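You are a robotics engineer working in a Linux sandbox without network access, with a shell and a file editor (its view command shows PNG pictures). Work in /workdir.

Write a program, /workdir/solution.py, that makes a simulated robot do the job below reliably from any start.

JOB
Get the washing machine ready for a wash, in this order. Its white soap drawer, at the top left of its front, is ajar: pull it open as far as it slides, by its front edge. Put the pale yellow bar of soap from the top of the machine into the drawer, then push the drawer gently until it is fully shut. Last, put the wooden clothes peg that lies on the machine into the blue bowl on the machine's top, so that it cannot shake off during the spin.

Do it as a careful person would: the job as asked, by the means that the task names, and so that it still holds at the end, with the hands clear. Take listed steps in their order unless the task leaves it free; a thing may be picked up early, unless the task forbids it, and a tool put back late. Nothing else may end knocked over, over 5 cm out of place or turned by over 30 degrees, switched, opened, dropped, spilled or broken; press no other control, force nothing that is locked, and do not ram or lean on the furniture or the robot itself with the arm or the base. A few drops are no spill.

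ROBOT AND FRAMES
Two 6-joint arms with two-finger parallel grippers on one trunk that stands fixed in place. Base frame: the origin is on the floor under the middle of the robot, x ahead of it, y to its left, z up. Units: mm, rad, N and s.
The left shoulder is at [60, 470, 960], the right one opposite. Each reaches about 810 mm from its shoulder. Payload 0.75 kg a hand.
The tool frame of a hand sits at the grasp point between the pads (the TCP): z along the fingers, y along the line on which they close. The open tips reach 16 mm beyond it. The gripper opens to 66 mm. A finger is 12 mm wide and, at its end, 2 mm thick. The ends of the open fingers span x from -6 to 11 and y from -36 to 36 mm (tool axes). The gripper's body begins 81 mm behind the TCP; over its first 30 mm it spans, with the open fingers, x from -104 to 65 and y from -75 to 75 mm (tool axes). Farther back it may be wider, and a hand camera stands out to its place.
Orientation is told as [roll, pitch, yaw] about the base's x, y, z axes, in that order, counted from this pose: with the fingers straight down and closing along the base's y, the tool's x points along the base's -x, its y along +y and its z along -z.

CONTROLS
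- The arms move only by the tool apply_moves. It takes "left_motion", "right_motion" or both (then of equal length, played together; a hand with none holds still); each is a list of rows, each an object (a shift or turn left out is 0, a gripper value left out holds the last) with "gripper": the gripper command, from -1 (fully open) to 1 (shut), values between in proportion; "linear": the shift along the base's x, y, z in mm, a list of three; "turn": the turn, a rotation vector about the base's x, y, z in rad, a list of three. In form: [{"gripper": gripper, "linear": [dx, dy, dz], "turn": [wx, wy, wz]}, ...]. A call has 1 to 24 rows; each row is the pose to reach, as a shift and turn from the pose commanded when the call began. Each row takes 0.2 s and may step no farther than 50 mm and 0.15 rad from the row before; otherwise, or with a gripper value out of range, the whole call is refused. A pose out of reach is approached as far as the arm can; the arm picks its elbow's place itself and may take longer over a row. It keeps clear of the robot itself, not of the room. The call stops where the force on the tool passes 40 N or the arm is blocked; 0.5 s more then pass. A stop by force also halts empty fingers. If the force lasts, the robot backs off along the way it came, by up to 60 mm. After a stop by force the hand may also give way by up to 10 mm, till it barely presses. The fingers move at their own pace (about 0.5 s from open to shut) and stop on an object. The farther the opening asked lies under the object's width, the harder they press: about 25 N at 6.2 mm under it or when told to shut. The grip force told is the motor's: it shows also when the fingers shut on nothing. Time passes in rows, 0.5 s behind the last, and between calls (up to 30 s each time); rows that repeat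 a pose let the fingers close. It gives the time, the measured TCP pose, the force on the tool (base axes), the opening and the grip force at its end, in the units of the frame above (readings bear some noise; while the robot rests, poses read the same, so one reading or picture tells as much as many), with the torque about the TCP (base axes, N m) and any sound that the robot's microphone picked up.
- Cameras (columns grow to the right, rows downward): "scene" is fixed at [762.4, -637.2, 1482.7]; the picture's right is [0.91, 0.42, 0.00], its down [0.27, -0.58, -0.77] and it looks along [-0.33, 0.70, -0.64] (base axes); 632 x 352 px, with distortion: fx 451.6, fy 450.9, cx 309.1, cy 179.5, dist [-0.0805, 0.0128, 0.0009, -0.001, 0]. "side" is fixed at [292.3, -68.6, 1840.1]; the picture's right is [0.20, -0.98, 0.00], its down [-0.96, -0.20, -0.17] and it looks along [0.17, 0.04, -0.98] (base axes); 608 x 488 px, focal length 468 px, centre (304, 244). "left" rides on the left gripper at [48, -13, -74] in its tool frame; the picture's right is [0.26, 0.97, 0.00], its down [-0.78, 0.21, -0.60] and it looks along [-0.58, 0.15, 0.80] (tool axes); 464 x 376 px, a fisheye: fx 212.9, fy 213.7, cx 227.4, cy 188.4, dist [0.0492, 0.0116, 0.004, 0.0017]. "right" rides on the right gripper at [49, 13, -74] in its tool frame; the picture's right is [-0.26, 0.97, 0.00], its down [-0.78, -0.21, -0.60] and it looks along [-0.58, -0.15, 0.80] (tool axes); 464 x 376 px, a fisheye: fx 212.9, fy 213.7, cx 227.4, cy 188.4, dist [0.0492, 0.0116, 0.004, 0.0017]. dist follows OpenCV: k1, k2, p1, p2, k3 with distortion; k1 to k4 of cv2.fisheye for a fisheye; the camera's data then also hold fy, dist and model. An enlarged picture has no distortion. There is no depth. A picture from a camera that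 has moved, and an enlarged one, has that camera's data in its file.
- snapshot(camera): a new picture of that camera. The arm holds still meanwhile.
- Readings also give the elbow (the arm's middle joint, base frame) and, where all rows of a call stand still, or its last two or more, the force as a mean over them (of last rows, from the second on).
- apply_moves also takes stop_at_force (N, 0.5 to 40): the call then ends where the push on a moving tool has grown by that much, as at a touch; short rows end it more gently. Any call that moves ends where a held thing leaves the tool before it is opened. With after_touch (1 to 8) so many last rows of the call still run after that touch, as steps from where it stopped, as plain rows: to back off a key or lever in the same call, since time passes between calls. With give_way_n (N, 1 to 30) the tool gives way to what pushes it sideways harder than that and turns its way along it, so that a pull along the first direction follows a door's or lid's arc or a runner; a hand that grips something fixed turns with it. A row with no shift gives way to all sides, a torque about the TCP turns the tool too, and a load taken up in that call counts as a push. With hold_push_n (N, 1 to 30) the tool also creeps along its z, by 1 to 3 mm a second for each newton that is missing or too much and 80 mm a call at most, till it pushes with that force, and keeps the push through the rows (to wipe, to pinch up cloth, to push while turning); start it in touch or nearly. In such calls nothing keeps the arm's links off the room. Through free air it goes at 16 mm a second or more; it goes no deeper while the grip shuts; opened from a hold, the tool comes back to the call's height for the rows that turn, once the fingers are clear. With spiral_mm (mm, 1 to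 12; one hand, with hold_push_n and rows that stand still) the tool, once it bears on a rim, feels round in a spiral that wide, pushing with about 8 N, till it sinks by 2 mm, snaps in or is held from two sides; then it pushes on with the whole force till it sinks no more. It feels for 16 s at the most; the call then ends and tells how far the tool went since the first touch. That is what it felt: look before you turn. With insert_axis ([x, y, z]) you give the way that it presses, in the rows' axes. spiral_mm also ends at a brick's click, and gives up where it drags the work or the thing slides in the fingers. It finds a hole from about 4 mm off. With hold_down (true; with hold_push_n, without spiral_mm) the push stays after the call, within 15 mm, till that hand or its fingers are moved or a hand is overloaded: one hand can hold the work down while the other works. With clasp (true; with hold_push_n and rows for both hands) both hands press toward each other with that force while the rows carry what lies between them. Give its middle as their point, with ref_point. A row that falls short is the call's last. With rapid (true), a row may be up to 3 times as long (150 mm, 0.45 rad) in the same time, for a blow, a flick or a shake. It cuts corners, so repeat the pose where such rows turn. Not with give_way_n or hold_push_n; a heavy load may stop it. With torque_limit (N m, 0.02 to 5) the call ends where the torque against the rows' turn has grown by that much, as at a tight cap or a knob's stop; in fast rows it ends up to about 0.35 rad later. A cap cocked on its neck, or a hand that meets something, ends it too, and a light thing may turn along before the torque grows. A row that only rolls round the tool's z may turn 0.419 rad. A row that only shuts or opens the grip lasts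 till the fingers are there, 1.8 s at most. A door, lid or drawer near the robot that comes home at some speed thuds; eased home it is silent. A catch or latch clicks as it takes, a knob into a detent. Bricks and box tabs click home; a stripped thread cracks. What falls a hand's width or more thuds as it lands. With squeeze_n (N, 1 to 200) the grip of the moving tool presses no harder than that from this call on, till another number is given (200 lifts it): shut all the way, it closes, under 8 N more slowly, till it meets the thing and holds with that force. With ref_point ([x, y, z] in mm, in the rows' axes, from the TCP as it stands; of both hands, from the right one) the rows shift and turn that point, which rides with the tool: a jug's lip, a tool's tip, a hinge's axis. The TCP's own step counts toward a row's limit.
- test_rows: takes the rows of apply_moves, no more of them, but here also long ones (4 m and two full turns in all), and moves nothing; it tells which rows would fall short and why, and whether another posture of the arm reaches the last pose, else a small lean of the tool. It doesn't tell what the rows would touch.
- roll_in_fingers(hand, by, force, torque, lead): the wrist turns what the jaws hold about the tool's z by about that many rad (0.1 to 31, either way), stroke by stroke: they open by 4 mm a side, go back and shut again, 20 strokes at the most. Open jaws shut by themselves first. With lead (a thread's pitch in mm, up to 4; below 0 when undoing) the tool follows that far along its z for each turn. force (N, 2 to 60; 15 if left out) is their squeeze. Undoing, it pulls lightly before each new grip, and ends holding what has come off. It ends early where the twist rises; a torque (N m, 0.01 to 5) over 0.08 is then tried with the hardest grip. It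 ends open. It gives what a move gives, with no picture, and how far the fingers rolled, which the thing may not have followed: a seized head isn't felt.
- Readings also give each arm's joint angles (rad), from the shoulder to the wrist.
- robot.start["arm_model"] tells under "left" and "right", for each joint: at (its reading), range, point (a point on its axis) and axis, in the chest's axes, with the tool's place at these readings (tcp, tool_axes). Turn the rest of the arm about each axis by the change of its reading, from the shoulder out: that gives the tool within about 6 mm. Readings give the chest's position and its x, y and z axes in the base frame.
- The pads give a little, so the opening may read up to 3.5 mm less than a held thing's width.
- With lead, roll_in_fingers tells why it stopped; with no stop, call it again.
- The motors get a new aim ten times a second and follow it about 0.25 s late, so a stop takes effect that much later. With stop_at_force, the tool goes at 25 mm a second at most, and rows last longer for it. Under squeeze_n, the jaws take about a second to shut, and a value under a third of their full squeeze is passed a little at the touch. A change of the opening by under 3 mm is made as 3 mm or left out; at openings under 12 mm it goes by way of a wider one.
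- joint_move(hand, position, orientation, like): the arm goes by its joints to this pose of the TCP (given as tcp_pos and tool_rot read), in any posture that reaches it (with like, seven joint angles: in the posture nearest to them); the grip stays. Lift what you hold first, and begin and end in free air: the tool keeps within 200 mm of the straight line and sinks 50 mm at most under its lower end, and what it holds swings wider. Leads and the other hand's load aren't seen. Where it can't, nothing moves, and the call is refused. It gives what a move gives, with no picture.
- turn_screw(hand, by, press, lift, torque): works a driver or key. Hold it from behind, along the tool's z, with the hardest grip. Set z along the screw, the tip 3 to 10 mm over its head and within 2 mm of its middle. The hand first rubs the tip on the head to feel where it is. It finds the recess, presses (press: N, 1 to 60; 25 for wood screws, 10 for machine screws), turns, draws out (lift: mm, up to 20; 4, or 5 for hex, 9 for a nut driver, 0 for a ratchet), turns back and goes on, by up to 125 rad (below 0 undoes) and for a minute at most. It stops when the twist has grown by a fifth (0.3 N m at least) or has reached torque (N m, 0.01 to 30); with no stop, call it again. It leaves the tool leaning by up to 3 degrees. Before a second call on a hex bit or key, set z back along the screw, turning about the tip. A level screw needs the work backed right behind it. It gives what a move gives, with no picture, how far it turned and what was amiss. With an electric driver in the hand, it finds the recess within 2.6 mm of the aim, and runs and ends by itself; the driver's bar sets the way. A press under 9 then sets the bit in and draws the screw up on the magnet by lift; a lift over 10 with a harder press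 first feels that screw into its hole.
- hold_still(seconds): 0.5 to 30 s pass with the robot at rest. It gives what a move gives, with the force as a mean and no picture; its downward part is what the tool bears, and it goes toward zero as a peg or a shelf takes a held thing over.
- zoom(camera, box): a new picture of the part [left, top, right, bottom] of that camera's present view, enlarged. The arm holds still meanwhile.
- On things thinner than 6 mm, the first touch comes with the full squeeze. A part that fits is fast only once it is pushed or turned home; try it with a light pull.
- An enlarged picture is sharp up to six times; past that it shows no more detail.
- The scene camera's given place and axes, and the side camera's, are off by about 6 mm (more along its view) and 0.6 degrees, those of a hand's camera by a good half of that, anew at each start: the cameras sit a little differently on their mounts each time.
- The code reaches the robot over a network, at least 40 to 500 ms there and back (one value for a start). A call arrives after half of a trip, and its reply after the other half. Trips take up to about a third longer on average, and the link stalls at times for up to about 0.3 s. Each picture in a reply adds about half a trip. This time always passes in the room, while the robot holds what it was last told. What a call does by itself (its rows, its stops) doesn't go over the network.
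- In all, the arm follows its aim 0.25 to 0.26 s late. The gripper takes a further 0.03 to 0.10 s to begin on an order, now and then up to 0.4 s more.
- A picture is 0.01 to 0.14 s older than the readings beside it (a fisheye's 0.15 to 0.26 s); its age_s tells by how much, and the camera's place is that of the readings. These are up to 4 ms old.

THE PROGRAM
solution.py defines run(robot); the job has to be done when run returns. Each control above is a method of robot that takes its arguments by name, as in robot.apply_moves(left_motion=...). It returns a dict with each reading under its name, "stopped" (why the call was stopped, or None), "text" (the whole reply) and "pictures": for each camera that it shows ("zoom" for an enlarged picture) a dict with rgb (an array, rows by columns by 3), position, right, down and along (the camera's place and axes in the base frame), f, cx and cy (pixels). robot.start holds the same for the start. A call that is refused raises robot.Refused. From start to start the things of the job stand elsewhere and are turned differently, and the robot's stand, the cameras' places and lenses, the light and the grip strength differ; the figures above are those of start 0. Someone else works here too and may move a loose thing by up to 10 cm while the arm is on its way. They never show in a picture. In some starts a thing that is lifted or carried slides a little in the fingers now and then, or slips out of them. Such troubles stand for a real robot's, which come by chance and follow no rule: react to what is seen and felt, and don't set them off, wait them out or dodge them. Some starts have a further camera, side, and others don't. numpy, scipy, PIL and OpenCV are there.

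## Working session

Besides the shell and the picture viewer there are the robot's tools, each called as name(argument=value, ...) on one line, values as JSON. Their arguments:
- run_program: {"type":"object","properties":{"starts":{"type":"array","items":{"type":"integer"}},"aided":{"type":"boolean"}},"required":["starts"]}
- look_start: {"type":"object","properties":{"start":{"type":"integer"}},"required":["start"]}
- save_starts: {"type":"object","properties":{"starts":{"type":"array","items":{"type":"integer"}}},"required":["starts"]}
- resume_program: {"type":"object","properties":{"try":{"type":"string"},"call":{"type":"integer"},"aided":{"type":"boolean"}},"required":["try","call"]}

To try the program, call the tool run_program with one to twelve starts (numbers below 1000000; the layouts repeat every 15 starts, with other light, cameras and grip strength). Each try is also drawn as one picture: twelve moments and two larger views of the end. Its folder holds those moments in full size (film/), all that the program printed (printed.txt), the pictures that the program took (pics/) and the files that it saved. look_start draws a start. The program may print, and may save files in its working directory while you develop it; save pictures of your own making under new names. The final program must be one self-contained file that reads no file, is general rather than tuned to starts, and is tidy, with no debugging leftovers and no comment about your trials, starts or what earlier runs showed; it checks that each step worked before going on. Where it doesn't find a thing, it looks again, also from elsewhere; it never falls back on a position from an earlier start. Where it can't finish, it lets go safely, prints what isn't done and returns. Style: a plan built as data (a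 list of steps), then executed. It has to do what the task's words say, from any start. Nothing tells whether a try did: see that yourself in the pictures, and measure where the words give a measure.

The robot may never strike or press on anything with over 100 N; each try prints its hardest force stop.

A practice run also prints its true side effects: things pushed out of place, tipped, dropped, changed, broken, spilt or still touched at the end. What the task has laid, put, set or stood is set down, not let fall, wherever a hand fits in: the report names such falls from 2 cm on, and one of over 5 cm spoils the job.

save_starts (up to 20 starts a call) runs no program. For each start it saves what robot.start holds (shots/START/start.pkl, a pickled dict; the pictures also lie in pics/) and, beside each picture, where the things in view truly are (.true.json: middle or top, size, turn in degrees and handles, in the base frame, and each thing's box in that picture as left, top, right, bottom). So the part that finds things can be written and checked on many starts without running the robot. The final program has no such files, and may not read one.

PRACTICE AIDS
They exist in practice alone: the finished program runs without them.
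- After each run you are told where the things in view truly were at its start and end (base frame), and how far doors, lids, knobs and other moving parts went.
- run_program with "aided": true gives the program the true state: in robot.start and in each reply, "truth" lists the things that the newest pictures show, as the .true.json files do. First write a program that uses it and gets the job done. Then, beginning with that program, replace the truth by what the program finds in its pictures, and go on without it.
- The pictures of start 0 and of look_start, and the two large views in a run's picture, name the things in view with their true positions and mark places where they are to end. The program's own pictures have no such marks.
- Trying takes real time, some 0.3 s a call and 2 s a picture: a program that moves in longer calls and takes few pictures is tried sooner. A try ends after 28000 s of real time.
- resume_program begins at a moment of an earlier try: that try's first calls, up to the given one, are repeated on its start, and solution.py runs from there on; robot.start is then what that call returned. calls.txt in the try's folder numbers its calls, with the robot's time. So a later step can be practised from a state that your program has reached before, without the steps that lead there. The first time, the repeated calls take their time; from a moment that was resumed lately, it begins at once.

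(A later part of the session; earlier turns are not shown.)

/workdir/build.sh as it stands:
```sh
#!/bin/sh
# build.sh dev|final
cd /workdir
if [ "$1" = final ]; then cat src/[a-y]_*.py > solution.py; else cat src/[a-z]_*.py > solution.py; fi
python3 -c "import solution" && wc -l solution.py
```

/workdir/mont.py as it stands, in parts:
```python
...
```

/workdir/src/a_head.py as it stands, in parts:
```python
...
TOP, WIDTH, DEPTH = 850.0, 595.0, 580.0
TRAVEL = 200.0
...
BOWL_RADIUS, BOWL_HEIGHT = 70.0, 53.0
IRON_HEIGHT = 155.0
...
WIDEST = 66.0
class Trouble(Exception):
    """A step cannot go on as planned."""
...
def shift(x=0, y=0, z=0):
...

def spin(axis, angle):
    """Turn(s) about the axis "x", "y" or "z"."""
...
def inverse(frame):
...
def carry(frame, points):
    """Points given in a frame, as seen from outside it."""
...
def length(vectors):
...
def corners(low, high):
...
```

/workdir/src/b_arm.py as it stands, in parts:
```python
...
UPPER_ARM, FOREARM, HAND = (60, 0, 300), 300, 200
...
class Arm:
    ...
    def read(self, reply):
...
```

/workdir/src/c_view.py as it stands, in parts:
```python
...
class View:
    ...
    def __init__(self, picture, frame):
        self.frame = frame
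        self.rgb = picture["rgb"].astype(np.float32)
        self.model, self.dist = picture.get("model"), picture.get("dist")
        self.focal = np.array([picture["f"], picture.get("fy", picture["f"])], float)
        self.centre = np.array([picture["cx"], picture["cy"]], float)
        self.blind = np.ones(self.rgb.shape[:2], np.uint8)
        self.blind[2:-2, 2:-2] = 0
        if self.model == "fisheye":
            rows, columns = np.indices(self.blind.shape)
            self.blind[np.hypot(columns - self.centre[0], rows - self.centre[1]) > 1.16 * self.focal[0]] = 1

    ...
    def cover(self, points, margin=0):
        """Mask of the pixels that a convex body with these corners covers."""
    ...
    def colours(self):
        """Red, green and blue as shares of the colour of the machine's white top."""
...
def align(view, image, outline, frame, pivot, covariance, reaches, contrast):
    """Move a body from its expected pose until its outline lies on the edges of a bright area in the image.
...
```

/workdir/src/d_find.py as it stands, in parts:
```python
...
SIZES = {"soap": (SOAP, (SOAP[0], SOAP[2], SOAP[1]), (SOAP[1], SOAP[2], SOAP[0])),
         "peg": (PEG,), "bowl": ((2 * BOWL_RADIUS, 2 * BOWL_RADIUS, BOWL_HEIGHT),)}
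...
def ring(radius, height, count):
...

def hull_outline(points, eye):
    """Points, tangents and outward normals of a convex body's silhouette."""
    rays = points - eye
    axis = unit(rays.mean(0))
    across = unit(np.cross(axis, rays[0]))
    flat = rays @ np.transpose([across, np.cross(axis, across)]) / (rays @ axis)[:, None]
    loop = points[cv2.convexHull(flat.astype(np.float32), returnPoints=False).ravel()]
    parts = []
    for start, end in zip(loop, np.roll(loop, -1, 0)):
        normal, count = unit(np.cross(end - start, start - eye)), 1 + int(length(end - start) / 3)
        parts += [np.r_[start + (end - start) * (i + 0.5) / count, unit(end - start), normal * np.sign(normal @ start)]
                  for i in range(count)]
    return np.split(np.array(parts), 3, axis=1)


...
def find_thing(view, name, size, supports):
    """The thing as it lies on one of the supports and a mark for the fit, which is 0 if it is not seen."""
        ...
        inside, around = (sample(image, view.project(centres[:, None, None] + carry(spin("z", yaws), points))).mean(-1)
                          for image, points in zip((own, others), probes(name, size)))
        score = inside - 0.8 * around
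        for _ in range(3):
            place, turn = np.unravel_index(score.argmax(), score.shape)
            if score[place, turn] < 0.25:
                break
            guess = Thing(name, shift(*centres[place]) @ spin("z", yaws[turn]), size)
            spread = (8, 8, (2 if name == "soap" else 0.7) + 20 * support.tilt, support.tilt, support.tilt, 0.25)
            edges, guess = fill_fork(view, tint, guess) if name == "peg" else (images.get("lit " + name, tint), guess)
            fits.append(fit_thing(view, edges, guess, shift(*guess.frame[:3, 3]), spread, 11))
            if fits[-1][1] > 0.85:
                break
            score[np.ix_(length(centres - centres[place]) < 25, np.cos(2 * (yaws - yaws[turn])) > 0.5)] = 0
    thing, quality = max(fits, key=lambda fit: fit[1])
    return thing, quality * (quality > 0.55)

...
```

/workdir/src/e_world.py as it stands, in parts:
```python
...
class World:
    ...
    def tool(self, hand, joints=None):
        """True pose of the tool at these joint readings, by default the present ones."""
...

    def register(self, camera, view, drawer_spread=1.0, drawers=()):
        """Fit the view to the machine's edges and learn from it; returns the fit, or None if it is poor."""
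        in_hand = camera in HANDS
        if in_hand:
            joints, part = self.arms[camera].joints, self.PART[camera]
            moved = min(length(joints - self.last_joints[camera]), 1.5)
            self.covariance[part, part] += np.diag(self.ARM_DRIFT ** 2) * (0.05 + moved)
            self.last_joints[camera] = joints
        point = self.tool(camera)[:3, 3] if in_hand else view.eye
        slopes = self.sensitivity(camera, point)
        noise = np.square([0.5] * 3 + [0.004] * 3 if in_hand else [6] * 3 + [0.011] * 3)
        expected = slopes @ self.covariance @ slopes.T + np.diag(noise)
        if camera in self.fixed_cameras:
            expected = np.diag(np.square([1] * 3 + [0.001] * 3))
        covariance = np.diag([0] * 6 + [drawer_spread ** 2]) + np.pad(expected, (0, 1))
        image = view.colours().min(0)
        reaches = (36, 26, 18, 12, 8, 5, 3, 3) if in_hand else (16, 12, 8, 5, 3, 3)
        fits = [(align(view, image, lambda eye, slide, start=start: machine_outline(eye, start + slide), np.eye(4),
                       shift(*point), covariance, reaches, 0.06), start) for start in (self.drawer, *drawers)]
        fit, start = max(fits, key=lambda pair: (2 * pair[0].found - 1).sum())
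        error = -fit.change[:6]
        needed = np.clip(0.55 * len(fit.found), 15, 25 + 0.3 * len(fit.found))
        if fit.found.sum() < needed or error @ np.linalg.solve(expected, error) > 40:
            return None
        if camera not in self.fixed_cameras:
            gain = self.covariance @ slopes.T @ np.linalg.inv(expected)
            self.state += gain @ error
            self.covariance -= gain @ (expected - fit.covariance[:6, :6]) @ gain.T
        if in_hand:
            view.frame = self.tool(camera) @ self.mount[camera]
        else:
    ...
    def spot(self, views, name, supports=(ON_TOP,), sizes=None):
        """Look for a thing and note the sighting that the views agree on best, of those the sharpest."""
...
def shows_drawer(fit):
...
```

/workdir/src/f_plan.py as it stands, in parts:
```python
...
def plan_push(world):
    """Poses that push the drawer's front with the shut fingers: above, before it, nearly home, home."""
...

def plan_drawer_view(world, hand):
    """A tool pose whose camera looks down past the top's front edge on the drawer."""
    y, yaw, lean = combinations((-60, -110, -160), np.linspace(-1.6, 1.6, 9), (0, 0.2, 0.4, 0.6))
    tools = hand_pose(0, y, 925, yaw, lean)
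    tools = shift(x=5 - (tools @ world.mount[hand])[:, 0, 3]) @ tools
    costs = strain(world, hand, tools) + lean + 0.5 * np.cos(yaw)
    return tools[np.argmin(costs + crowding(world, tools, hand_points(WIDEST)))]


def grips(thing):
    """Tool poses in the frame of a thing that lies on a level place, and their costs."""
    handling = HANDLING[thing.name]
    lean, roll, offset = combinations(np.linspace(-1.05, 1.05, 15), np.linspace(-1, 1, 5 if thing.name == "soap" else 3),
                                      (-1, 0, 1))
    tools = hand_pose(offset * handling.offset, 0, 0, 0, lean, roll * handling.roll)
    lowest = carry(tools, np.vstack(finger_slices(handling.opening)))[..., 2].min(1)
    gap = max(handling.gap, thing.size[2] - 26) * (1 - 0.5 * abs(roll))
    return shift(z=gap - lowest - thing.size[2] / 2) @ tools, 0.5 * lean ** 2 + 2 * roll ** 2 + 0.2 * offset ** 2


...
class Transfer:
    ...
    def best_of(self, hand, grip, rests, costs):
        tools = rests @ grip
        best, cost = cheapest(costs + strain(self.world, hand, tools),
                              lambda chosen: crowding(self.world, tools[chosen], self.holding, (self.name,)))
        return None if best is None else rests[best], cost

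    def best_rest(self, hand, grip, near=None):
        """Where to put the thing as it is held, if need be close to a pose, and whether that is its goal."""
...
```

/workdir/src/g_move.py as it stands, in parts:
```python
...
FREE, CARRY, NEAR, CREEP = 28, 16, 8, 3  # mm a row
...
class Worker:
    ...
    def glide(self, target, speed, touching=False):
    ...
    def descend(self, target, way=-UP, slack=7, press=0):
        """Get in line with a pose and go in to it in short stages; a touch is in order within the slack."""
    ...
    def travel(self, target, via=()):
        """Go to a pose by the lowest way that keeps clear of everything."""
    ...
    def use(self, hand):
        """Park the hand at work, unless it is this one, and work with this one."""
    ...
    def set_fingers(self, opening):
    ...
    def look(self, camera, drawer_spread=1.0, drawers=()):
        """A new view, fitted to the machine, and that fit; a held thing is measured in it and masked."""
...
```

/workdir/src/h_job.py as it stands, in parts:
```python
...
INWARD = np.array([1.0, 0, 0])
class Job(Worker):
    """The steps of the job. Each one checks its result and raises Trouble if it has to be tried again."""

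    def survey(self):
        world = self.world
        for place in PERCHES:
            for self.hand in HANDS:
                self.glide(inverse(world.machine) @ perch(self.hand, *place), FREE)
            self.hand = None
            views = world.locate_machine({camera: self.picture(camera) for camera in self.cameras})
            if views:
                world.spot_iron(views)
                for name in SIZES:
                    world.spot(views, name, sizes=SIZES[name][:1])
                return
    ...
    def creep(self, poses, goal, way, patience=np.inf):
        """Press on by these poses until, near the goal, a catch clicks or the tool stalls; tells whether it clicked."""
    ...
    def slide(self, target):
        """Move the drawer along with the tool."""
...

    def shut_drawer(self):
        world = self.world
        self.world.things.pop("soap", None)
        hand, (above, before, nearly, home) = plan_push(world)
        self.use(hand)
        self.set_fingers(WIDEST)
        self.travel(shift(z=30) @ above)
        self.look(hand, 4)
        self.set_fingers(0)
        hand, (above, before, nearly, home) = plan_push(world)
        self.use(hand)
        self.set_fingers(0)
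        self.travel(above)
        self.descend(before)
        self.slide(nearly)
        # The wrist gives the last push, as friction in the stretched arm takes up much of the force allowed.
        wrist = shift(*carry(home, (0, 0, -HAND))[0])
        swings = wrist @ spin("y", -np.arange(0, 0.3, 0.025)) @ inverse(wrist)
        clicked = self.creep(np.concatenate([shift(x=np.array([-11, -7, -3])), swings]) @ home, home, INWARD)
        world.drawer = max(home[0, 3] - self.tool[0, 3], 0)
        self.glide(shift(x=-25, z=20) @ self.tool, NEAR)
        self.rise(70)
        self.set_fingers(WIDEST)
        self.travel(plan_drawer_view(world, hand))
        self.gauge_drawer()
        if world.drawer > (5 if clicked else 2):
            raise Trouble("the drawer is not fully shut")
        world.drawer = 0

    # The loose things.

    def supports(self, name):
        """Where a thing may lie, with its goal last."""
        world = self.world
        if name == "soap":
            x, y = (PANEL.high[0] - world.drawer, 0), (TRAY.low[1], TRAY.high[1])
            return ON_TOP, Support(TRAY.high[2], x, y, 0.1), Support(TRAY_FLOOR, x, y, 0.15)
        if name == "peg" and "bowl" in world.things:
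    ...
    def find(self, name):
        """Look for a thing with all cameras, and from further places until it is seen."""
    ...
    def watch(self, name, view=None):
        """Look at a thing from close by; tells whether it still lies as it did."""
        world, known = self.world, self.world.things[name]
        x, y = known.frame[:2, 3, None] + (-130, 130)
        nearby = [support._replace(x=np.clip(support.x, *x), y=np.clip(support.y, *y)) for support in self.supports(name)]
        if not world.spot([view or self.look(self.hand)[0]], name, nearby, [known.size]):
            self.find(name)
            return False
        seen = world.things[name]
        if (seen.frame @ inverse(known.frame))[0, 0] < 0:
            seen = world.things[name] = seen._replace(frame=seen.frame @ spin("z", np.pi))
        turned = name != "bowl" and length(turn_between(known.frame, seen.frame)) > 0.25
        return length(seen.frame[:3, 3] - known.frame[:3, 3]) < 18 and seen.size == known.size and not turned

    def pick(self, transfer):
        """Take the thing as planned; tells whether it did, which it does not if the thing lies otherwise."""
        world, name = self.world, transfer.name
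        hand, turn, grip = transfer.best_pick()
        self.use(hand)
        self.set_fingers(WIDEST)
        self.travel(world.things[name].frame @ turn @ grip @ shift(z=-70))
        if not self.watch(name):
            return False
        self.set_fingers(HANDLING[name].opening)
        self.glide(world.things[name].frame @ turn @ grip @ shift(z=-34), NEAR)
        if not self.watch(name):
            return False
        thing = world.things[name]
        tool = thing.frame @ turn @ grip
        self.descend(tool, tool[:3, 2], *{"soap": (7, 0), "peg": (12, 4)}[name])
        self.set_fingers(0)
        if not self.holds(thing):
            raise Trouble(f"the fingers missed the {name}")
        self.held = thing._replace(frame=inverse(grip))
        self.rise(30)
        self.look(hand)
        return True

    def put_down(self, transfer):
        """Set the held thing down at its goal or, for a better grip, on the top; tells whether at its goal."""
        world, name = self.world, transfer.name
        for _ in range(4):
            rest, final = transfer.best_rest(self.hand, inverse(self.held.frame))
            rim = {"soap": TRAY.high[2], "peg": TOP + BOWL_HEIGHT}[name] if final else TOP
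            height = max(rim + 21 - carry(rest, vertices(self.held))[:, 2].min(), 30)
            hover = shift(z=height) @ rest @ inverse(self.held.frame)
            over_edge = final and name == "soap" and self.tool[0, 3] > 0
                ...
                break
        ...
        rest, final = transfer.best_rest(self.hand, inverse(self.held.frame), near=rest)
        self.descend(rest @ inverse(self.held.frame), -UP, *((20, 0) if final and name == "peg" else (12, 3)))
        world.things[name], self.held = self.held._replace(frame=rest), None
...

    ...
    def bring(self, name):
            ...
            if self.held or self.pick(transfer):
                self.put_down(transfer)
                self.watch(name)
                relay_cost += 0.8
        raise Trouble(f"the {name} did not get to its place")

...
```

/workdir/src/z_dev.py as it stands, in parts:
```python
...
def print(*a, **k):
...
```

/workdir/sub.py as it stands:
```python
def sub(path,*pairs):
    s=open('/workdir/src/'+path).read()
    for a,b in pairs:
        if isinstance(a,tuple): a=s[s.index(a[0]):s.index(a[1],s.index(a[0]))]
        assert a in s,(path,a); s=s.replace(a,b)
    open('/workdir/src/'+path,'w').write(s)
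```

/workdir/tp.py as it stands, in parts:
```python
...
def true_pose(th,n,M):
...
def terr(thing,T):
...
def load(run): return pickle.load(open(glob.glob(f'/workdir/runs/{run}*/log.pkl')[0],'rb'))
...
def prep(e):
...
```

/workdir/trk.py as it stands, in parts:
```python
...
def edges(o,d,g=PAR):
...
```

View /workdir/view/a.png

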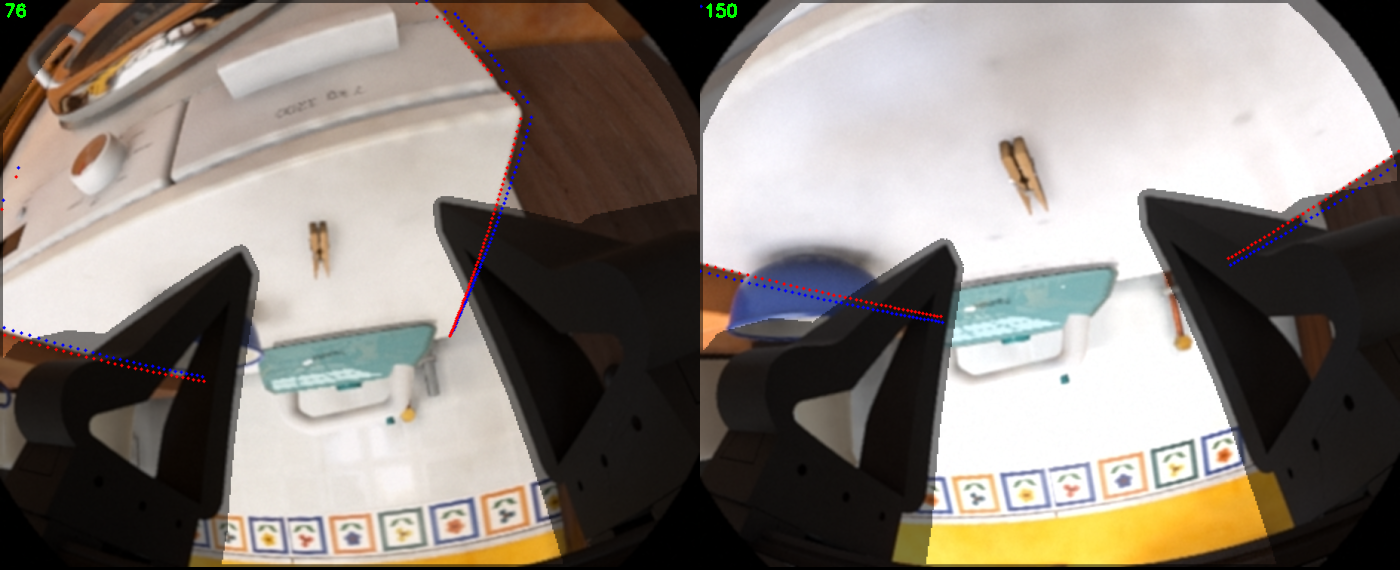

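```bash
cd /workdir; ./dv 018_start11 147 175 | head -60; ./dv 018_start11 396 440 glide | head -50
```

```text
[147] look left 64/72 sl 15/16 ch [-2.6 -0.5 -0.9] [0.2 0.6 -0.2] d 0.2/-0.0
[147] ### done: push the drawer shut
[147] PICK peg right cost 1.1 turn 0 y0.00 l0.75 r0.00 [0. 0. -1.7]
[148] travel left [-226.4 190.6 1164.6] y-0.74 l0.60 r0.00 miss [3.3 1.9 0.1] span 399
[149] travel right [44.6 -339.4 918.7] y0.07 l0.75 r0.00 miss [-0.9 -1.9 3.7] span 474
[150] look right NOFIT d 0.0/-0.0
[150] spot peg 1 NOT FOUND
[151] look scene 23/34 sl 0/0 ch [-0.2 -0. 0.] [0. 0. -0.] d 0.0/-0.0
[152] look right NOFIT d 0.0/-0.0
[153] look left NOFIT d 0.0/-0.0
[154] look side 41/54 sl 6/7 ch [-0. -0. 0.1] [-0. -0. 0.] d 0.0/-0.0
[154] spot peg 2 [111.2, -333.1, 855.]), (72.0, 13.0, 10.0), 'err [-4.8 1.4 -0.] -0 tilt 0')
[154] PICK peg right cost 1.1 turn 0 y0.00 l0.75 r0.00 [0. 0. -1.7]
[155] travel right [55.3 -336.6 918.7] y0.06 l0.75 r0.00 miss [-0.8 0.4 0.3] span 485
[156] look right NOFIT d 0.0/-0.0
[156] spot peg 1 NOT FOUND
[157] look scene 24/34 sl 0/0 ch [-0.1 -0. 0.] [-0. 0. -0.] d 0.0/-0.0
[158] look right NOFIT d 0.0/-0.0
[159] look left NOFIT d 0.0/-0.0
[160] look side 41/54 sl 6/7 ch [-0. -0. 0.1] [-0. -0. 0.] d 0.0/-0.0
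[160] spot peg 2 [109.8, -332.3, 855.]), (72.0, 13.0, 10.0), 'err [-6.2 2.2 -0.] -0 tilt 0')
[160] PICK peg right cost 1.1 turn 0 y0.00 l0.75 r0.00 [0. 0. -1.7]
[161] travel right [53.9 -335.8 918.7] y0.06 l0.75 r0.00 miss [0.7 1. -1.5] span 484
[162] look right NOFIT d 0.0/-0.0
[162] spot peg 1 NOT FOUND
[163] look scene 24/34 sl 0/0 ch [-0.1 -0. 0.] [-0. 0. -0.] d 0.0/-0.0
[164] look right NOFIT d 0.0/-0.0
[165] look left NOFIT d 0.0/-0.0
[166] look side 41/54 sl 6/7 ch [-0. -0. 0.1] [-0. -0. 0.] d 0.0/-0.0
[166] spot peg 2 [111.2, -333.1, 855.]), (72.0, 13.0, 10.0), 'err [-4.8 1.4 -0.] -0 tilt 0')
[166] PICK peg right cost 1.1 turn 0 y0.00 l0.75 r0.00 [0. 0. -1.7]
[167] travel right [55.3 -336.7 918.7] y0.06 l0.75 r0.00 miss [-0. 0.9 -0.2] span 484
[168] look right NOFIT d 0.0/-0.0
[168] spot peg 1 NOT FOUND
[169] look scene 24/34 sl 0/0 ch [-0.1 -0. 0.] [0. 0. -0.] d 0.0/-0.0
[170] look right NOFIT d 0.0/-0.0
[171] look left NOFIT d 0.0/-0.0
[172] look side 41/54 sl 6/7 ch [-0. -0. 0.1] [-0. -0. 0.] d 0.0/-0.0
[172] spot peg 2 [110., -332., 855.]), (72.0, 13.0, 10.0), 'err [-6. 2.5 0.] -1 tilt 0')
[172] PICK peg right cost 1.1 turn 180 y0.00 l0.75 r0.00 [0. 0. -1.7]
[173] travel right [54.1 -334.7 918.8] y0.05 l0.75 r0.00 miss [0.6 -0.1 1.2] span 486
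[174] look right NOFIT d 0.0/-0.0
[174] spot peg 1 NOT FOUND
[175] look scene 23/33 sl 0/0 ch [-0.2 0. 0.] [0. 0. -0.] d 0.0/-0.0
[397] grip 62.0 -> 62.0
[399] grip 66.0 -> 66.0
[400] look scene 23/33 sl 0/0 ch [-0.1 -0. 0.] [-0. 0. -0.] d 0.0/-0.0
[401] look right NOFIT d 0.0/-0.0
[402] look left NOFIT d 0.0/-0.0
[403] look side 41/54 sl 6/7 ch [-0. -0. 0.1] [-0. -0. 0.] d 0.0/-0.0
[403] spot peg 2 [109.9, -331.7, 855.]), (72.0, 13.0, 10.0), 'err [-6.1 2.8 0.] -0 tilt 0')
[403] PICK peg right cost 1.1 turn 180 y0.00 l0.75 r0.00 [0. 0. -1.7]
[404] travel right [54.1 -335.2 918.8] y0.06 l0.75 r-0.00 miss [1.3 -2.8 0.7] span 484
[405] look right NOFIT d 0.0/-0.0
[405] spot peg 1 NOT FOUND
[406] look scene 23/33 sl 0/0 ch [-0.2 -0. 0.] [-0. 0. -0.] d 0.0/-0.0
[407] look right NOFIT d 0.0/-0.0
[408] look left NOFIT d 0.0/-0.0
[409] look side 41/54 sl 6/7 ch [-0. -0. 0.1] [-0. -0. 0.] d 0.0/-0.0
[409] spot peg 2 [109.8, -332.3, 855.]), (72.0, 13.0, 10.0), 'err [-6.2 2.2 -0.] -0 tilt 0')
[409] PICK peg right cost 1.1 turn 0 y0.00 l0.75 r0.00 [0. 0. -1.7]
[410] travel right [53.9 -335.8 918.7] y0.06 l0.75 r0.00 miss [0.9 -0.2 1.1] span 484
[411] look right NOFIT d 0.0/-0.0
[411] spot peg 1 [105.7, -342.2, 854.9]), (72.0, 13.0, 10.0), 'err [-10.3 -7.7 -0.1] -3 tilt 0')
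[412] grip 46 -> 46.0
[414] look right NOFIT d 0.0/-0.0
[414] spot peg 1 NOT FOUND
[415] look scene 22/32 sl 0/0 ch [-0.2 -0. 0.] [-0. 0. -0.] d 0.0/-0.0
[416] look right NOFIT d 0.0/-0.0
[417] look left NOFIT d 0.0/-0.0
[418] look side 41/54 sl 6/7 ch [-0. -0. 0.1] [-0. -0. 0.] d 0.0/-0.0
[418] spot peg 2 [110.3, -331.9, 855.1]), (72.0, 13.0, 10.0), 'err [-5.7 2.6 0.1] -4 tilt 0')
[418] PICK peg right cost 1.1 turn 180 y0.00 l0.75 r0.00 [0. 0. -1.7]
[419] grip 66.0 -> 66.0
[420] travel right [54.3 -331.6 918.8] y-0.00 l0.75 r0.00 miss [0.1 1. -0.4] span 492
[421] look right 16/29 sl 0/0 ch [-2. -2.3 -6.7] [-0.1 0.9 -0.3] d 0.0/-0.0
[421] spot peg 1 [117.2, -340.8, 854.8]), (72.0, 13.0, 10.0), 'err [1.2 -6.3 -0.2] -2 tilt 0')
[422] grip 46 -> 46.0
[424] look right NOFIT d 0.0/-0.0
[424] spot peg 1 [116.8, -340.3, 854.5]), (72.0, 13.0, 10.0), 'err [0.8 -5.8 -0.5] -2 tilt 0')
[427] grip 0 -> 11.0
[429] look right NOFIT d 0.0/-0.0
[429] held y0.00 l0.75 r0.00 [0. 0. -1.7] err [1.6 -6.1 -0.4] -1 tilt 1
[429] REST True [166.3 -532.5 874.] tilt 17 y0.35 l0.45 r0.00
[431] travel right [162.4 -534. 953.3] y0.35 l0.45 r0.00 miss [-1.7 -0.2 3.] span 566
[432] look right NOFIT d 0.0/-0.0
[432] held y0.00 l0.75 r0.00 [0. 0. -1.7] err [-2. -5.9 0.9] 0 tilt 18
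[432] spot bowl 1 [167.6, -538.6, 876.5]), , 'err [-1.4 -5.1 -0.5] -71 tilt 0')
[432] REST True [167.6 -538.6 874.] tilt 17 y0.35 l0.45 r0.00
[437] grip 29.0 -> 29.0
[439] grip 66.0 -> 66.0
[440] look right NOFIT d 0.0/-0.0
[440] spot peg 1 [167.4, -536.2, 864.]), (72.0, 13.0, 10.0), 'err [-2.6 -4.7 -1.] -2 tilt 0')
[440] ### done: put the peg into the bowl
```

```bash
cd /workdir; cat > e1.py <<'EOF'
from sub import sub
sub('f_plan.py',(('def plan_drawer_view','def grips('),''))
sub('h_job.py',
(('    def shut_drawer','    # The loose things.'),'''    def press_home(self, home):
        """Push the drawer the last of its way; tells whether its catch clicked.

        The wrist gives that push, as friction in the stretched arm takes up much of the force allowed.
        """
        wrist = shift(*carry(home, (0, 0, -HAND))[0])
        swings = wrist @ spin("y", -np.arange(0, 0.3, 0.025)) @ inverse(wrist)
        return self.creep(np.concatenate([shift(x=np.array([-11, -7, -3])), swings]) @ home, home, INWARD)

    def shut_drawer(self):
        world = self.world
        world.things.pop("soap", None)
        hand, poses = plan_push(world)
        self.use(hand)
        self.set_fingers(WIDEST)
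        self.travel(shift(z=30) @ poses[0])
        self.look(hand, 4)
        hand, (above, before, nearly, home) = plan_push(world)
        self.use(hand)
        self.set_fingers(0)
        self.travel(above)
        self.descend(before)
        self.slide(nearly)
        clicked = self.press_home(home) or self.press_home(home)
        world.drawer = max(home[0, 3] - self.tool[0, 3], 0)
        self.glide(shift(x=-25, z=20) @ self.tool, NEAR)
        self.glide(shift(x=-25, z=115) @ home, CARRY)
        self.set_fingers(WIDEST)
        _, fit = self.look(hand, 6, (0, TRAVEL / 8))
        if not (world.drawer < 6 if clicked else shows_drawer(fit) and world.drawer < 2.5):
            raise Trouble("the drawer is not fully shut")
        world.drawer = 0

'''),
(('        if not world.spot([view or self.look','    def pick('),'''        if world.spot([view or self.look(self.hand)[0]], name, nearby, [known.size]):
            seen = world.things[name]
            if (seen.frame @ inverse(known.frame))[0, 0] < 0:
                world.things[name] = seen._replace(frame=seen.frame @ spin("z", np.pi))
            return lie_alike(known, seen)
        if any(lie_alike(known, thing) for thing in self.hard_to_see):
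            return True
        self.find(name)
        if lie_alike(known, world.things[name]):
            self.hard_to_see.append(known)
        return False

'''),
('''    """The steps of the job. Each one checks its result and raises Trouble if it has to be tried again."""
''','''    """The steps of the job. Each one checks its result and raises Trouble if it has to be tried again."""

    def __init__(self, robot):
        super().__init__(robot)
        self.hard_to_see = []  # things that the hand's camera missed where the other cameras showed them
'''),
('*((20, 0) if final and name == "peg" else (12, 3)))','*((24, 4) if final and name == "peg" else (12, 3)))'),
('''                self.put_down(transfer)
                self.watch(name)
''','''                final = self.put_down(transfer)
                view, _ = self.look(self.hand)
                for shown in ("bowl", name) if final and name == "peg" else (name,):
                    self.watch(shown, view)
'''))
sub('d_find.py',('def hull_outline(','''def lie_alike(first, second):
    """Whether two sightings of a thing agree."""
    between = inverse(first.frame) @ second.frame
    aligned = first.name == "bowl" or abs(between[0, 0]) > np.cos(0.25)
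    return first.size == second.size and length(between[:3, 3]) < 18 and aligned


def hull_outline('''),
('spread = (8, 8, (2 if name == "soap" else 0.7) + 20 * support.tilt, support.tilt, support.tilt, 0.25)',
 'spread = (8, 8, max(2 * (name == "soap"), 1.5 * view.doubt) + 20 * support.tilt, support.tilt, support.tilt, 0.25)'))
sub('c_view.py',('''        self.frame = frame
        self.rgb''','''        self.frame = frame
        self.doubt = 0.5  # how well the camera's height is known
        self.rgb'''))
sub('e_world.py',
('''        image = view.colours().min(0)
''','''        image, open_view = view.colours().min(0), self.past_things(view)
'''),
('fits = [(align(view, image, lambda','fits = [(align(open_view, image, lambda'),
('needed = np.clip(0.55 * len(fit.found), 15, 25 + 0.3 * len(fit.found))\n','needed = np.clip(0.55 * len(fit.found), 10, 25 + 0.3 * len(fit.found))\n'),
('''> 40:
            return None
''','''> 40:
            view.doubt = np.sqrt(expected[2, 2])
            return None
        view.doubt = np.sqrt(fit.covariance[2, 2])
'''),
('''    def register(''','''    def past_things(self, view):
        """The view with the bowl and the iron masked out, as they may hide the top's edges."""
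        view = copy(view)
        if "bowl" in self.things:
            rim = self.things["bowl"].frame[:3, 3] + ring(BOWL_RADIUS, BOWL_HEIGHT / 2, 12)
            view.blind = view.blind | view.cover(np.vstack([rim, rim - (0, 0, BOWL_HEIGHT / 2)]), 3)
        if self.iron is not None:
            view.blind = view.blind | view.cover(corners((*self.iron[0], TOP), (*self.iron[1], TOP + IRON_HEIGHT / 2)))
        return view

    def register('''))
EOF
python3 t6.py peg 017_start{0,2,4,7,8,9} 018_start{10,11,12,13,16} 2>&1 | cut -c1-600; python3 e1.py; python3 t8.py 018_start11:150 018_start11:414 018_start11:432;  python3 t6.py peg 017_start{0,2,4,7,8,9} 018_start{10,11,12,13,16} 2>&1 | cut -c1-600
```

```text
peg 60 [-2.7 -0.2 -0.5 -0.7  0.8] [2.8 3.5 1.8 1.3 0.1] [10.6  7.8 10.   5.5  1. ] bad [('start11', 158), ('start11', 162), ('start11', 164), ('start11', 168), ('start11', 170), ('start11', 174), ('start11', 176), ('start11', 182), ('start11', 186), ('start11', 188), ('start11', 209), ('start11', 211), ('start11', 215), ('start11', 217), ('start11', 221), ('start11', 231), ('start11', 251), ('start11', 253), ('start11', 257), ('start11', 259), ('start11', 263), ('start11', 280), ('start11', 282), ('start11', 286), ('start11', 288), ('start11', 292), ('start11', 302), ('start11', 304), ('start1
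150 True 13 17 [-1.3 -3.2 -6.9] [-0.1  0.6 -0.1] 0.0
414 False 7 17 [-2.3 -1.9 -7.3] [ 0.1  0.9 -0.4] 0.0
432 True 15 18 [ 1.  -5.7  1.5] [ 0.4 -0.1 -0.5] 0.0
peg 120 [ 0.1 -3.  -1.3 -1.2  0.8] [2.6 3.8 1.5 1.  0.1] [ 7.  10.   6.3  4.6  1. ] bad [('start11', 195), ('start11', 197), ('start11', 224), ('start11', 226), ('start11', 234), ('start11', 236), ('start11', 244), ('start11', 246), ('start11', 266), ('start11', 268), ('start11', 295), ('start11', 297), ('start11', 317), ('start11', 319), ('start11', 345), ('start11', 347), ('start11', 391), ('start11', 393), ('start11', 414), ('start11', 416)] miss [('start4', 31), ('start4', 50), ('start13', 31)]
```

```bash
cd /workdir; cat t9.py; cat > t14.py <<'EOF'
exec(open('tp.py').read())
name=sys.argv[1]
for run,n in [a.split(':') for a in sys.argv[2:]]:
    e=[e for e in load(run) if e['n']==int(n)][0]; w,v,f=prep(e); T=true_pose(e['truth'],name,e['M'])
    class J: world=w
    t,q=find_thing(v,name,SIZES[name][0],Job.supports(J,name)); print(n,bool(f),f'{v.doubt:.1f}',q,t and (t.frame-T)[:3,3],t and terr(t,T))
EOF
python3 t14.py peg 018_start11:{150,156,195,197,224,414,416,424} 017_start4:{31,50} 018_start13:31; python3 t9.py peg 018_start11:{150,195,414,424}
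```

```text
exec(open('tp.py').read())
name=sys.argv[1]; ims=[];lab=[]; half=90
for run,n in [a.split(':') for a in sys.argv[2:]]:
    e=[e for e in load(run) if e['n']==int(n)][0]; w,v,f=prep(e)
    class J: world=w
    t,q=find_thing(v,name,SIZES[name][0],Job.supports(J,name)); T=true_pose(e['truth'],name,e['M'])
    im=draw(v,carry(T,vertices(Thing(name,T,SIZES[name][0]))) if name!='bowl' else T[:3,3][None],(0,255,0))
    if t: im=draw(v,carry(t.frame,thing_outline(t)(carry(inverse(t.frame),v.eye)[0],0)[0]),(0,0,255),im); print(n,q,(t.frame-T)[:3,3],T[:3,3])
    u=np.clip(v.project(T[:3,3][None])[0].astype(int),0,[v.rgb.shape[1],v.rgb.shape[0]])*2
    ims.append(np.pad(im,((2*half,2*half),(2*half,2*half),(0,0)))[u[1]:u[1]+4*half,u[0]:u[0]+4*half].copy()); lab.append(n)
montage(ims,min(len(ims),5),300,300,'view/a.png',lab)
150 True 1.2 0.803030303030303 [ 0.6 -5.9 -0.4] [ 0.6 -5.9 -2.1]
156 True 1.3 0.7424242424242424 [ 0.5 -5.5 -0.5] [ 0.5 -5.5 -2. ]
195 False 6.8 0.7272727272727273 [-12.8  -9.7  -8.8] [-12.8  -9.7  -1.6]
197 False 6.8 0.7424242424242424 [-10.8  -9.9  -9.6] [-10.8  -9.9  -1.5]
224 False 7.1 0.7424242424242424 [-12.5  -9.5  -8.5] [-12.5  -9.5  -1.4]
414 False 9.0 0.6060606060606061 [-16.6  -9.6  -9.7] [-16.6  -9.6  -1.2]
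416 False 9.0 0.7424242424242424 [-12.2  -9.3  -9.3] [-12.2  -9.3  -1.7]
424 False 2.5 0.8939393939393939 [ 3.5 -6.1 -2.9] [ 3.5 -6.1 -1.4]
31 True 2.1 0.0 [10.7 -2.8 -2.4] [10.7 -2.8  1.8]
50 True 1.8 0.0 [-14.3  12.4  -1.3] [-14.3  12.4  -0.3]
31 True 2.5 0.0 [ 1.2 11.2 -2.7] [ 1.2 11.2 -5.1]
150 0.803030303030303 [ 0.6 -5.9 -0.4] [ 116.  -334.5  855. ]
195 0.7272727272727273 [-12.8  -9.7  -8.8] [ 116.  -334.5  855. ]
414 0.6060606060606061 [-16.6  -9.6  -9.7] [ 116.  -334.5  855. ]
424 0.8939393939393939 [ 3.5 -6.1 -2.9] [ 116.  -334.5  855. ]
```

View /workdir/view/a.png

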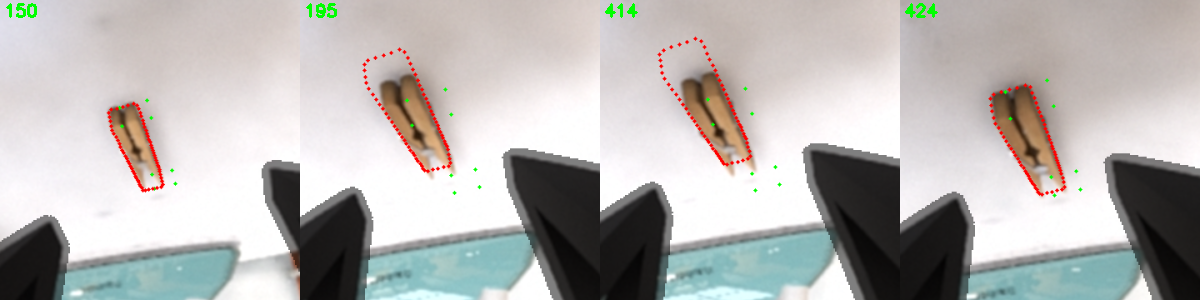

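```bash
cd /workdir; ./build.sh dev
```

```text
1581 solution.py
```

run_program(starts=[14,11,12,1,0,13], aided=true)

```text
start 14: the program ran to its end; ended at 197 s after 93 calls; force stops 0; side effects: none; picture: runs/019_start14/film.png
truly, at the start (base frame, mm): washing machine soap drawer middle [461.0, 115.0, 770.0], slid to 40.0 (shut 0.0, open 200.0); home-made soap bar middle [544.0, 276.0, 867.0], turned -143.0 degrees; clothes peg middle [518.0, 132.0, 855.0], turned -150.0 degrees; bowl middle [670.0, 62.0, 877.0], turned -146.0 degrees; washing machine program dial middle [552.0, -49.0, 776.0], turned to -0.0 degrees (shut 0.0, open 315.0)
truly, at the end (base frame, mm): washing machine soap drawer middle [489.0, 143.0, 770.0], slid to 0.0 (shut 0.0, open 200.0); home-made soap bar middle [478.0, 192.0, 758.0], turned 135.0 degrees; clothes peg middle [667.0, 51.0, 865.0], turned -44.0 degrees; bowl middle [670.0, 62.0, 877.0], turned -146.0 degrees
truly, parts that move: washing machine soap drawer slides from 0 (shut) to 200 (open) mm: 40 at the start, 0 to 200 on the way, 0 at the end; washing machine program dial turns from 0 (shut) to 315 (open) degrees: -0 at the start, -0 to -0 on the way, -0 at the end; washing machine power button slides from 0 (shut) to 2 (open) mm: -0 at the start, -0 to -0 on the way, -0 at the end; iron heat dial turns from 0 (shut) to 270 (open) degrees: 0 at the start, 0 to 0 on the way, 0 at the end; washing machine door turns from 0 (shut) to 130 (open) degrees: 0 at the start, 0 to 0 on the way, 0 at the end; washing machine start button slides from 0 (shut) to 2 (open) mm: -0 at the start, -0 to -0 on the way, -0 at the end
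done: find the machine and the things on it
done: pull the soap drawer fully open
done: put the soap into the drawer
done: push the drawer shut
done: put the peg into the bowl

start 11: the program ran to its end; ended at 274 s after 125 calls; force stops 0; side effects: none; picture: runs/019_start11/film.png
truly, at the start (base frame, mm): washing machine soap drawer middle [557.0, 56.0, 770.0], slid to 40.0 (shut 0.0, open 200.0); home-made soap bar middle [592.0, -58.0, 867.0], turned -54.0 degrees; clothes peg middle [632.0, -167.0, 855.0], turned -176.0 degrees; bowl middle [685.0, -366.0, 877.0], turned -109.0 degrees; washing machine program dial middle [506.0, -125.0, 776.0], turned to -0.0 degrees (shut 0.0, open 315.0)
truly, at the end (base frame, mm): washing machine soap drawer middle [597.0, 56.0, 770.0], slid to -0.0 (shut 0.0, open 200.0); home-made soap bar middle [612.0, 95.0, 758.0], turned 91.0 degrees; clothes peg middle [697.0, -363.0, 865.0], turned -179.0 degrees; bowl middle [689.0, -364.0, 877.0], turned -112.0 degrees
truly, parts that move: washing machine soap drawer slides from 0 (shut) to 200 (open) mm: 40 at the start, -0 to 200 on the way, -0 at the end; washing machine program dial turns from 0 (shut) to 315 (open) degrees: -0 at the start, -0 to -0 on the way, -0 at the end; washing machine door turns from 0 (shut) to 130 (open) degrees: 0 at the start, 0 to 0 on the way, 0 at the end; washing machine start button slides from 0 (shut) to 2 (open) mm: -0 at the start, -0 to -0 on the way, -0 at the end; iron heat dial turns from 0 (shut) to 270 (open) degrees: 0 at the start, 0 to 0 on the way, 0 at the end; washing machine power button slides from 0 (shut) to 2 (open) mm: -0 at the start, -0 to -0 on the way, -0 at the end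; kettle switch turns from 0 (shut) to 14 (open) degrees: 0 at the start, 0 to 0 on the way, 0 at the end; kettle lid turns from 0 (shut) to 82 (open) degrees: -0 at the start, -0 to -0 on the way, -0 at the end
done: find the machine and the things on it
done: pull the soap drawer fully open
put the soap into the drawer: the soap slipped out of the fingers
done: put the soap into the drawer
done: push the drawer shut
done: put the peg into the bowl

start 12: the program ran to its end; ended at 201 s after 113 calls; force stops 1, the hardest at 40 N; side effects: clothes peg was let fall 2 cm into its place; picture: runs/019_start12/film.png
truly, at the start (base frame, mm): washing machine soap drawer middle [461.0, 44.0, 770.0], slid to 40.0 (shut 0.0, open 200.0); home-made soap bar middle [618.0, 173.0, 867.0], turned 5.0 degrees; clothes peg middle [522.0, -11.0, 855.0], turned -6.0 degrees; bowl middle [692.0, -72.0, 877.0], turned -77.0 degrees; washing machine program dial middle [552.0, -120.0, 776.0], turned to -0.0 degrees (shut 0.0, open 315.0)
truly, at the end (base frame, mm): washing machine soap drawer middle [489.0, 73.0, 770.0], slid to -0.0 (shut 0.0, open 200.0); home-made soap bar middle [481.0, 123.0, 758.0], turned -45.0 degrees; clothes peg middle [683.0, -85.0, 865.0], turned 31.0 degrees; bowl middle [688.0, -77.0, 877.0], turned -82.0 degrees
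truly, parts that move: washing machine soap drawer slides from 0 (shut) to 200 (open) mm: 40 at the start, -0 to 200 on the way, -0 at the end; washing machine program dial turns from 0 (shut) to 315 (open) degrees: -0 at the start, -0 to -0 on the way, -0 at the end; washing machine power button slides from 0 (shut) to 2 (open) mm: -0 at the start, -0 to -0 on the way, -0 at the end; washing machine door turns from 0 (shut) to 130 (open) degrees: 0 at the start, 0 to 0 on the way, 0 at the end; iron heat dial turns from 0 (shut) to 270 (open) degrees: 0 at the start, 0 to 0 on the way, 0 at the end; washing machine start button slides from 0 (shut) to 2 (open) mm: -0 at the start, -0 to -0 on the way, -0 at the end
done: find the machine and the things on it
done: pull the soap drawer fully open
done: put the soap into the drawer
done: push the drawer shut
done: put the peg into the bowl

start 1: the program ran to its end; ended at 269 s after 118 calls; force stops 0; side effects: clothes peg was let fall 3 cm into its place; picture: runs/019_start1/film.png
truly, at the start (base frame, mm): washing machine soap drawer middle [461.0, 44.0, 770.0], slid to 40.0 (shut 0.0, open 200.0); home-made soap bar middle [580.0, 98.0, 867.0], turned -37.0 degrees; clothes peg middle [586.0, 176.0, 855.0], turned 124.0 degrees; bowl middle [649.0, -17.0, 877.0], turned 53.0 degrees; washing machine program dial middle [552.0, -120.0, 776.0], turned to -0.0 degrees (shut 0.0, open 315.0)
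truly, at the end (base frame, mm): washing machine soap drawer middle [489.0, 73.0, 770.0], slid to 0.0 (shut 0.0, open 200.0); clothes peg middle [660.0, -19.0, 865.0], turned -46.0 degrees; bowl middle [649.0, -17.0, 877.0], turned 53.0 degrees
truly, parts that move: washing machine soap drawer slides from 0 (shut) to 200 (open) mm: 40 at the start, 0 to 200 on the way, 0 at the end; washing machine program dial turns from 0 (shut) to 315 (open) degrees: -0 at the start, -0 to -0 on the way, -0 at the end; iron heat dial turns from 0 (shut) to 270 (open) degrees: 0 at the start, 0 to 0 on the way, 0 at the end; washing machine door turns from 0 (shut) to 130 (open) degrees: 0 at the start, 0 to 0 on the way, 0 at the end; washing machine start button slides from 0 (shut) to 2 (open) mm: -0 at the start, -0 to -0 on the way, -0 at the end; washing machine power button slides from 0 (shut) to 2 (open) mm: -0 at the start, -0 to -0 on the way, -0 at the end
done: find the machine and the things on it
done: pull the soap drawer fully open
done: put the soap into the drawer
done: push the drawer shut
done: put the peg into the bowl

start 0: the program ran to its end; ended at 314 s after 154 calls; force stops 0; side effects: none; picture: runs/019_start0/film.png
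truly, at the start (base frame, mm): washing machine soap drawer middle [557.0, 56.0, 770.0], slid to 40.0 (shut 0.0, open 200.0); home-made soap bar middle [643.0, 101.0, 867.0], turned -54.0 degrees; clothes peg middle [569.0, -83.0, 855.0], turned 77.0 degrees; bowl middle [694.0, -84.0, 877.0], turned -35.0 degrees; washing machine program dial middle [506.0, -125.0, 776.0], turned to -0.0 degrees (shut 0.0, open 315.0)
truly, at the end (base frame, mm): washing machine soap drawer middle [597.0, 56.0, 770.0], slid to 0.0 (shut 0.0, open 200.0); clothes peg middle [691.0, -94.0, 866.0], turned 46.0 degrees; bowl middle [694.0, -84.0, 877.0], turned -35.0 degrees
truly, parts that move: washing machine soap drawer slides from 0 (shut) to 200 (open) mm: 40 at the start, 0 to 200 on the way, 0 at the end; washing machine program dial turns from 0 (shut) to 315 (open) degrees: -0 at the start, -0 to -0 on the way, -0 at the end; iron heat dial turns from 0 (shut) to 270 (open) degrees: 0 at the start, 0 to 0 on the way, 0 at the end; washing machine door turns from 0 (shut) to 130 (open) degrees: 0 at the start, 0 to 0 on the way, 0 at the end; washing machine power button slides from 0 (shut) to 2 (open) mm: -0 at the start, -0 to -0 on the way, -0 at the end; washing machine start button slides from 0 (shut) to 2 (open) mm: -0 at the start, -0 to -0 on the way, -0 at the end
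done: find the machine and the things on it
done: pull the soap drawer fully open
put the soap into the drawer: the soap slipped out of the fingers
done: put the soap into the drawer
done: push the drawer shut
done: put the peg into the bowl

start 13: the program ran to its end; ended at 297 s after 137 calls; force stops 0; side effects: none; picture: runs/019_start13/film.png
truly, at the start (base frame, mm): washing machine soap drawer middle [507.0, 106.0, 770.0], slid to 40.0 (shut 0.0, open 200.0); home-made soap bar middle [540.0, -18.0, 867.0], turned 51.0 degrees; clothes peg middle [558.0, -162.0, 855.0], turned 57.0 degrees; bowl middle [723.0, -240.0, 877.0], turned -176.0 degrees; washing machine program dial middle [456.0, -75.0, 776.0], turned to -0.0 degrees (shut 0.0, open 315.0); washing machine power button middle [464.0, -230.0, 760.0], slid to -0.0 (shut 0.0, open 2.0)
truly, at the end (base frame, mm): washing machine soap drawer middle [547.0, 106.0, 770.0], slid to -0.0 (shut 0.0, open 200.0); clothes peg middle [726.0, -233.0, 865.0], turned -168.0 degrees; bowl middle [723.0, -240.0, 877.0], turned -177.0 degrees; clay cup middle [581.0, -540.0, 915.0], turned 43.0 degrees; washing machine start button middle [464.0, -335.0, 760.0], slid to -0.0 (shut 0.0, open 2.0)
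truly, parts that move: washing machine soap drawer slides from 0 (shut) to 200 (open) mm: 40 at the start, -0 to 200 on the way, -0 at the end; washing machine program dial turns from 0 (shut) to 315 (open) degrees: -0 at the start, -0 to -0 on the way, -0 at the end; washing machine power button slides from 0 (shut) to 2 (open) mm: -0 at the start, -0 to -0 on the way, -0 at the end; washing machine start button slides from 0 (shut) to 2 (open) mm: -0 at the start, -0 to -0 on the way, -0 at the end; washing machine door turns from 0 (shut) to 130 (open) degrees: 0 at the start, 0 to 0 on the way, 0 at the end; iron heat dial turns from 0 (shut) to 270 (open) degrees: 0 at the start, 0 to 0 on the way, 0 at the end; kettle switch turns from 0 (shut) to 14 (open) degrees: 0 at the start, 0 to 0 on the way, 0 at the end; kettle lid turns from 0 (shut) to 82 (open) degrees: -0 at the start, -0 to -0 on the way, -0 at the end
done: find the machine and the things on it
done: pull the soap drawer fully open
done: put the soap into the drawer
done: push the drawer shut
done: put the peg into the bowl
```

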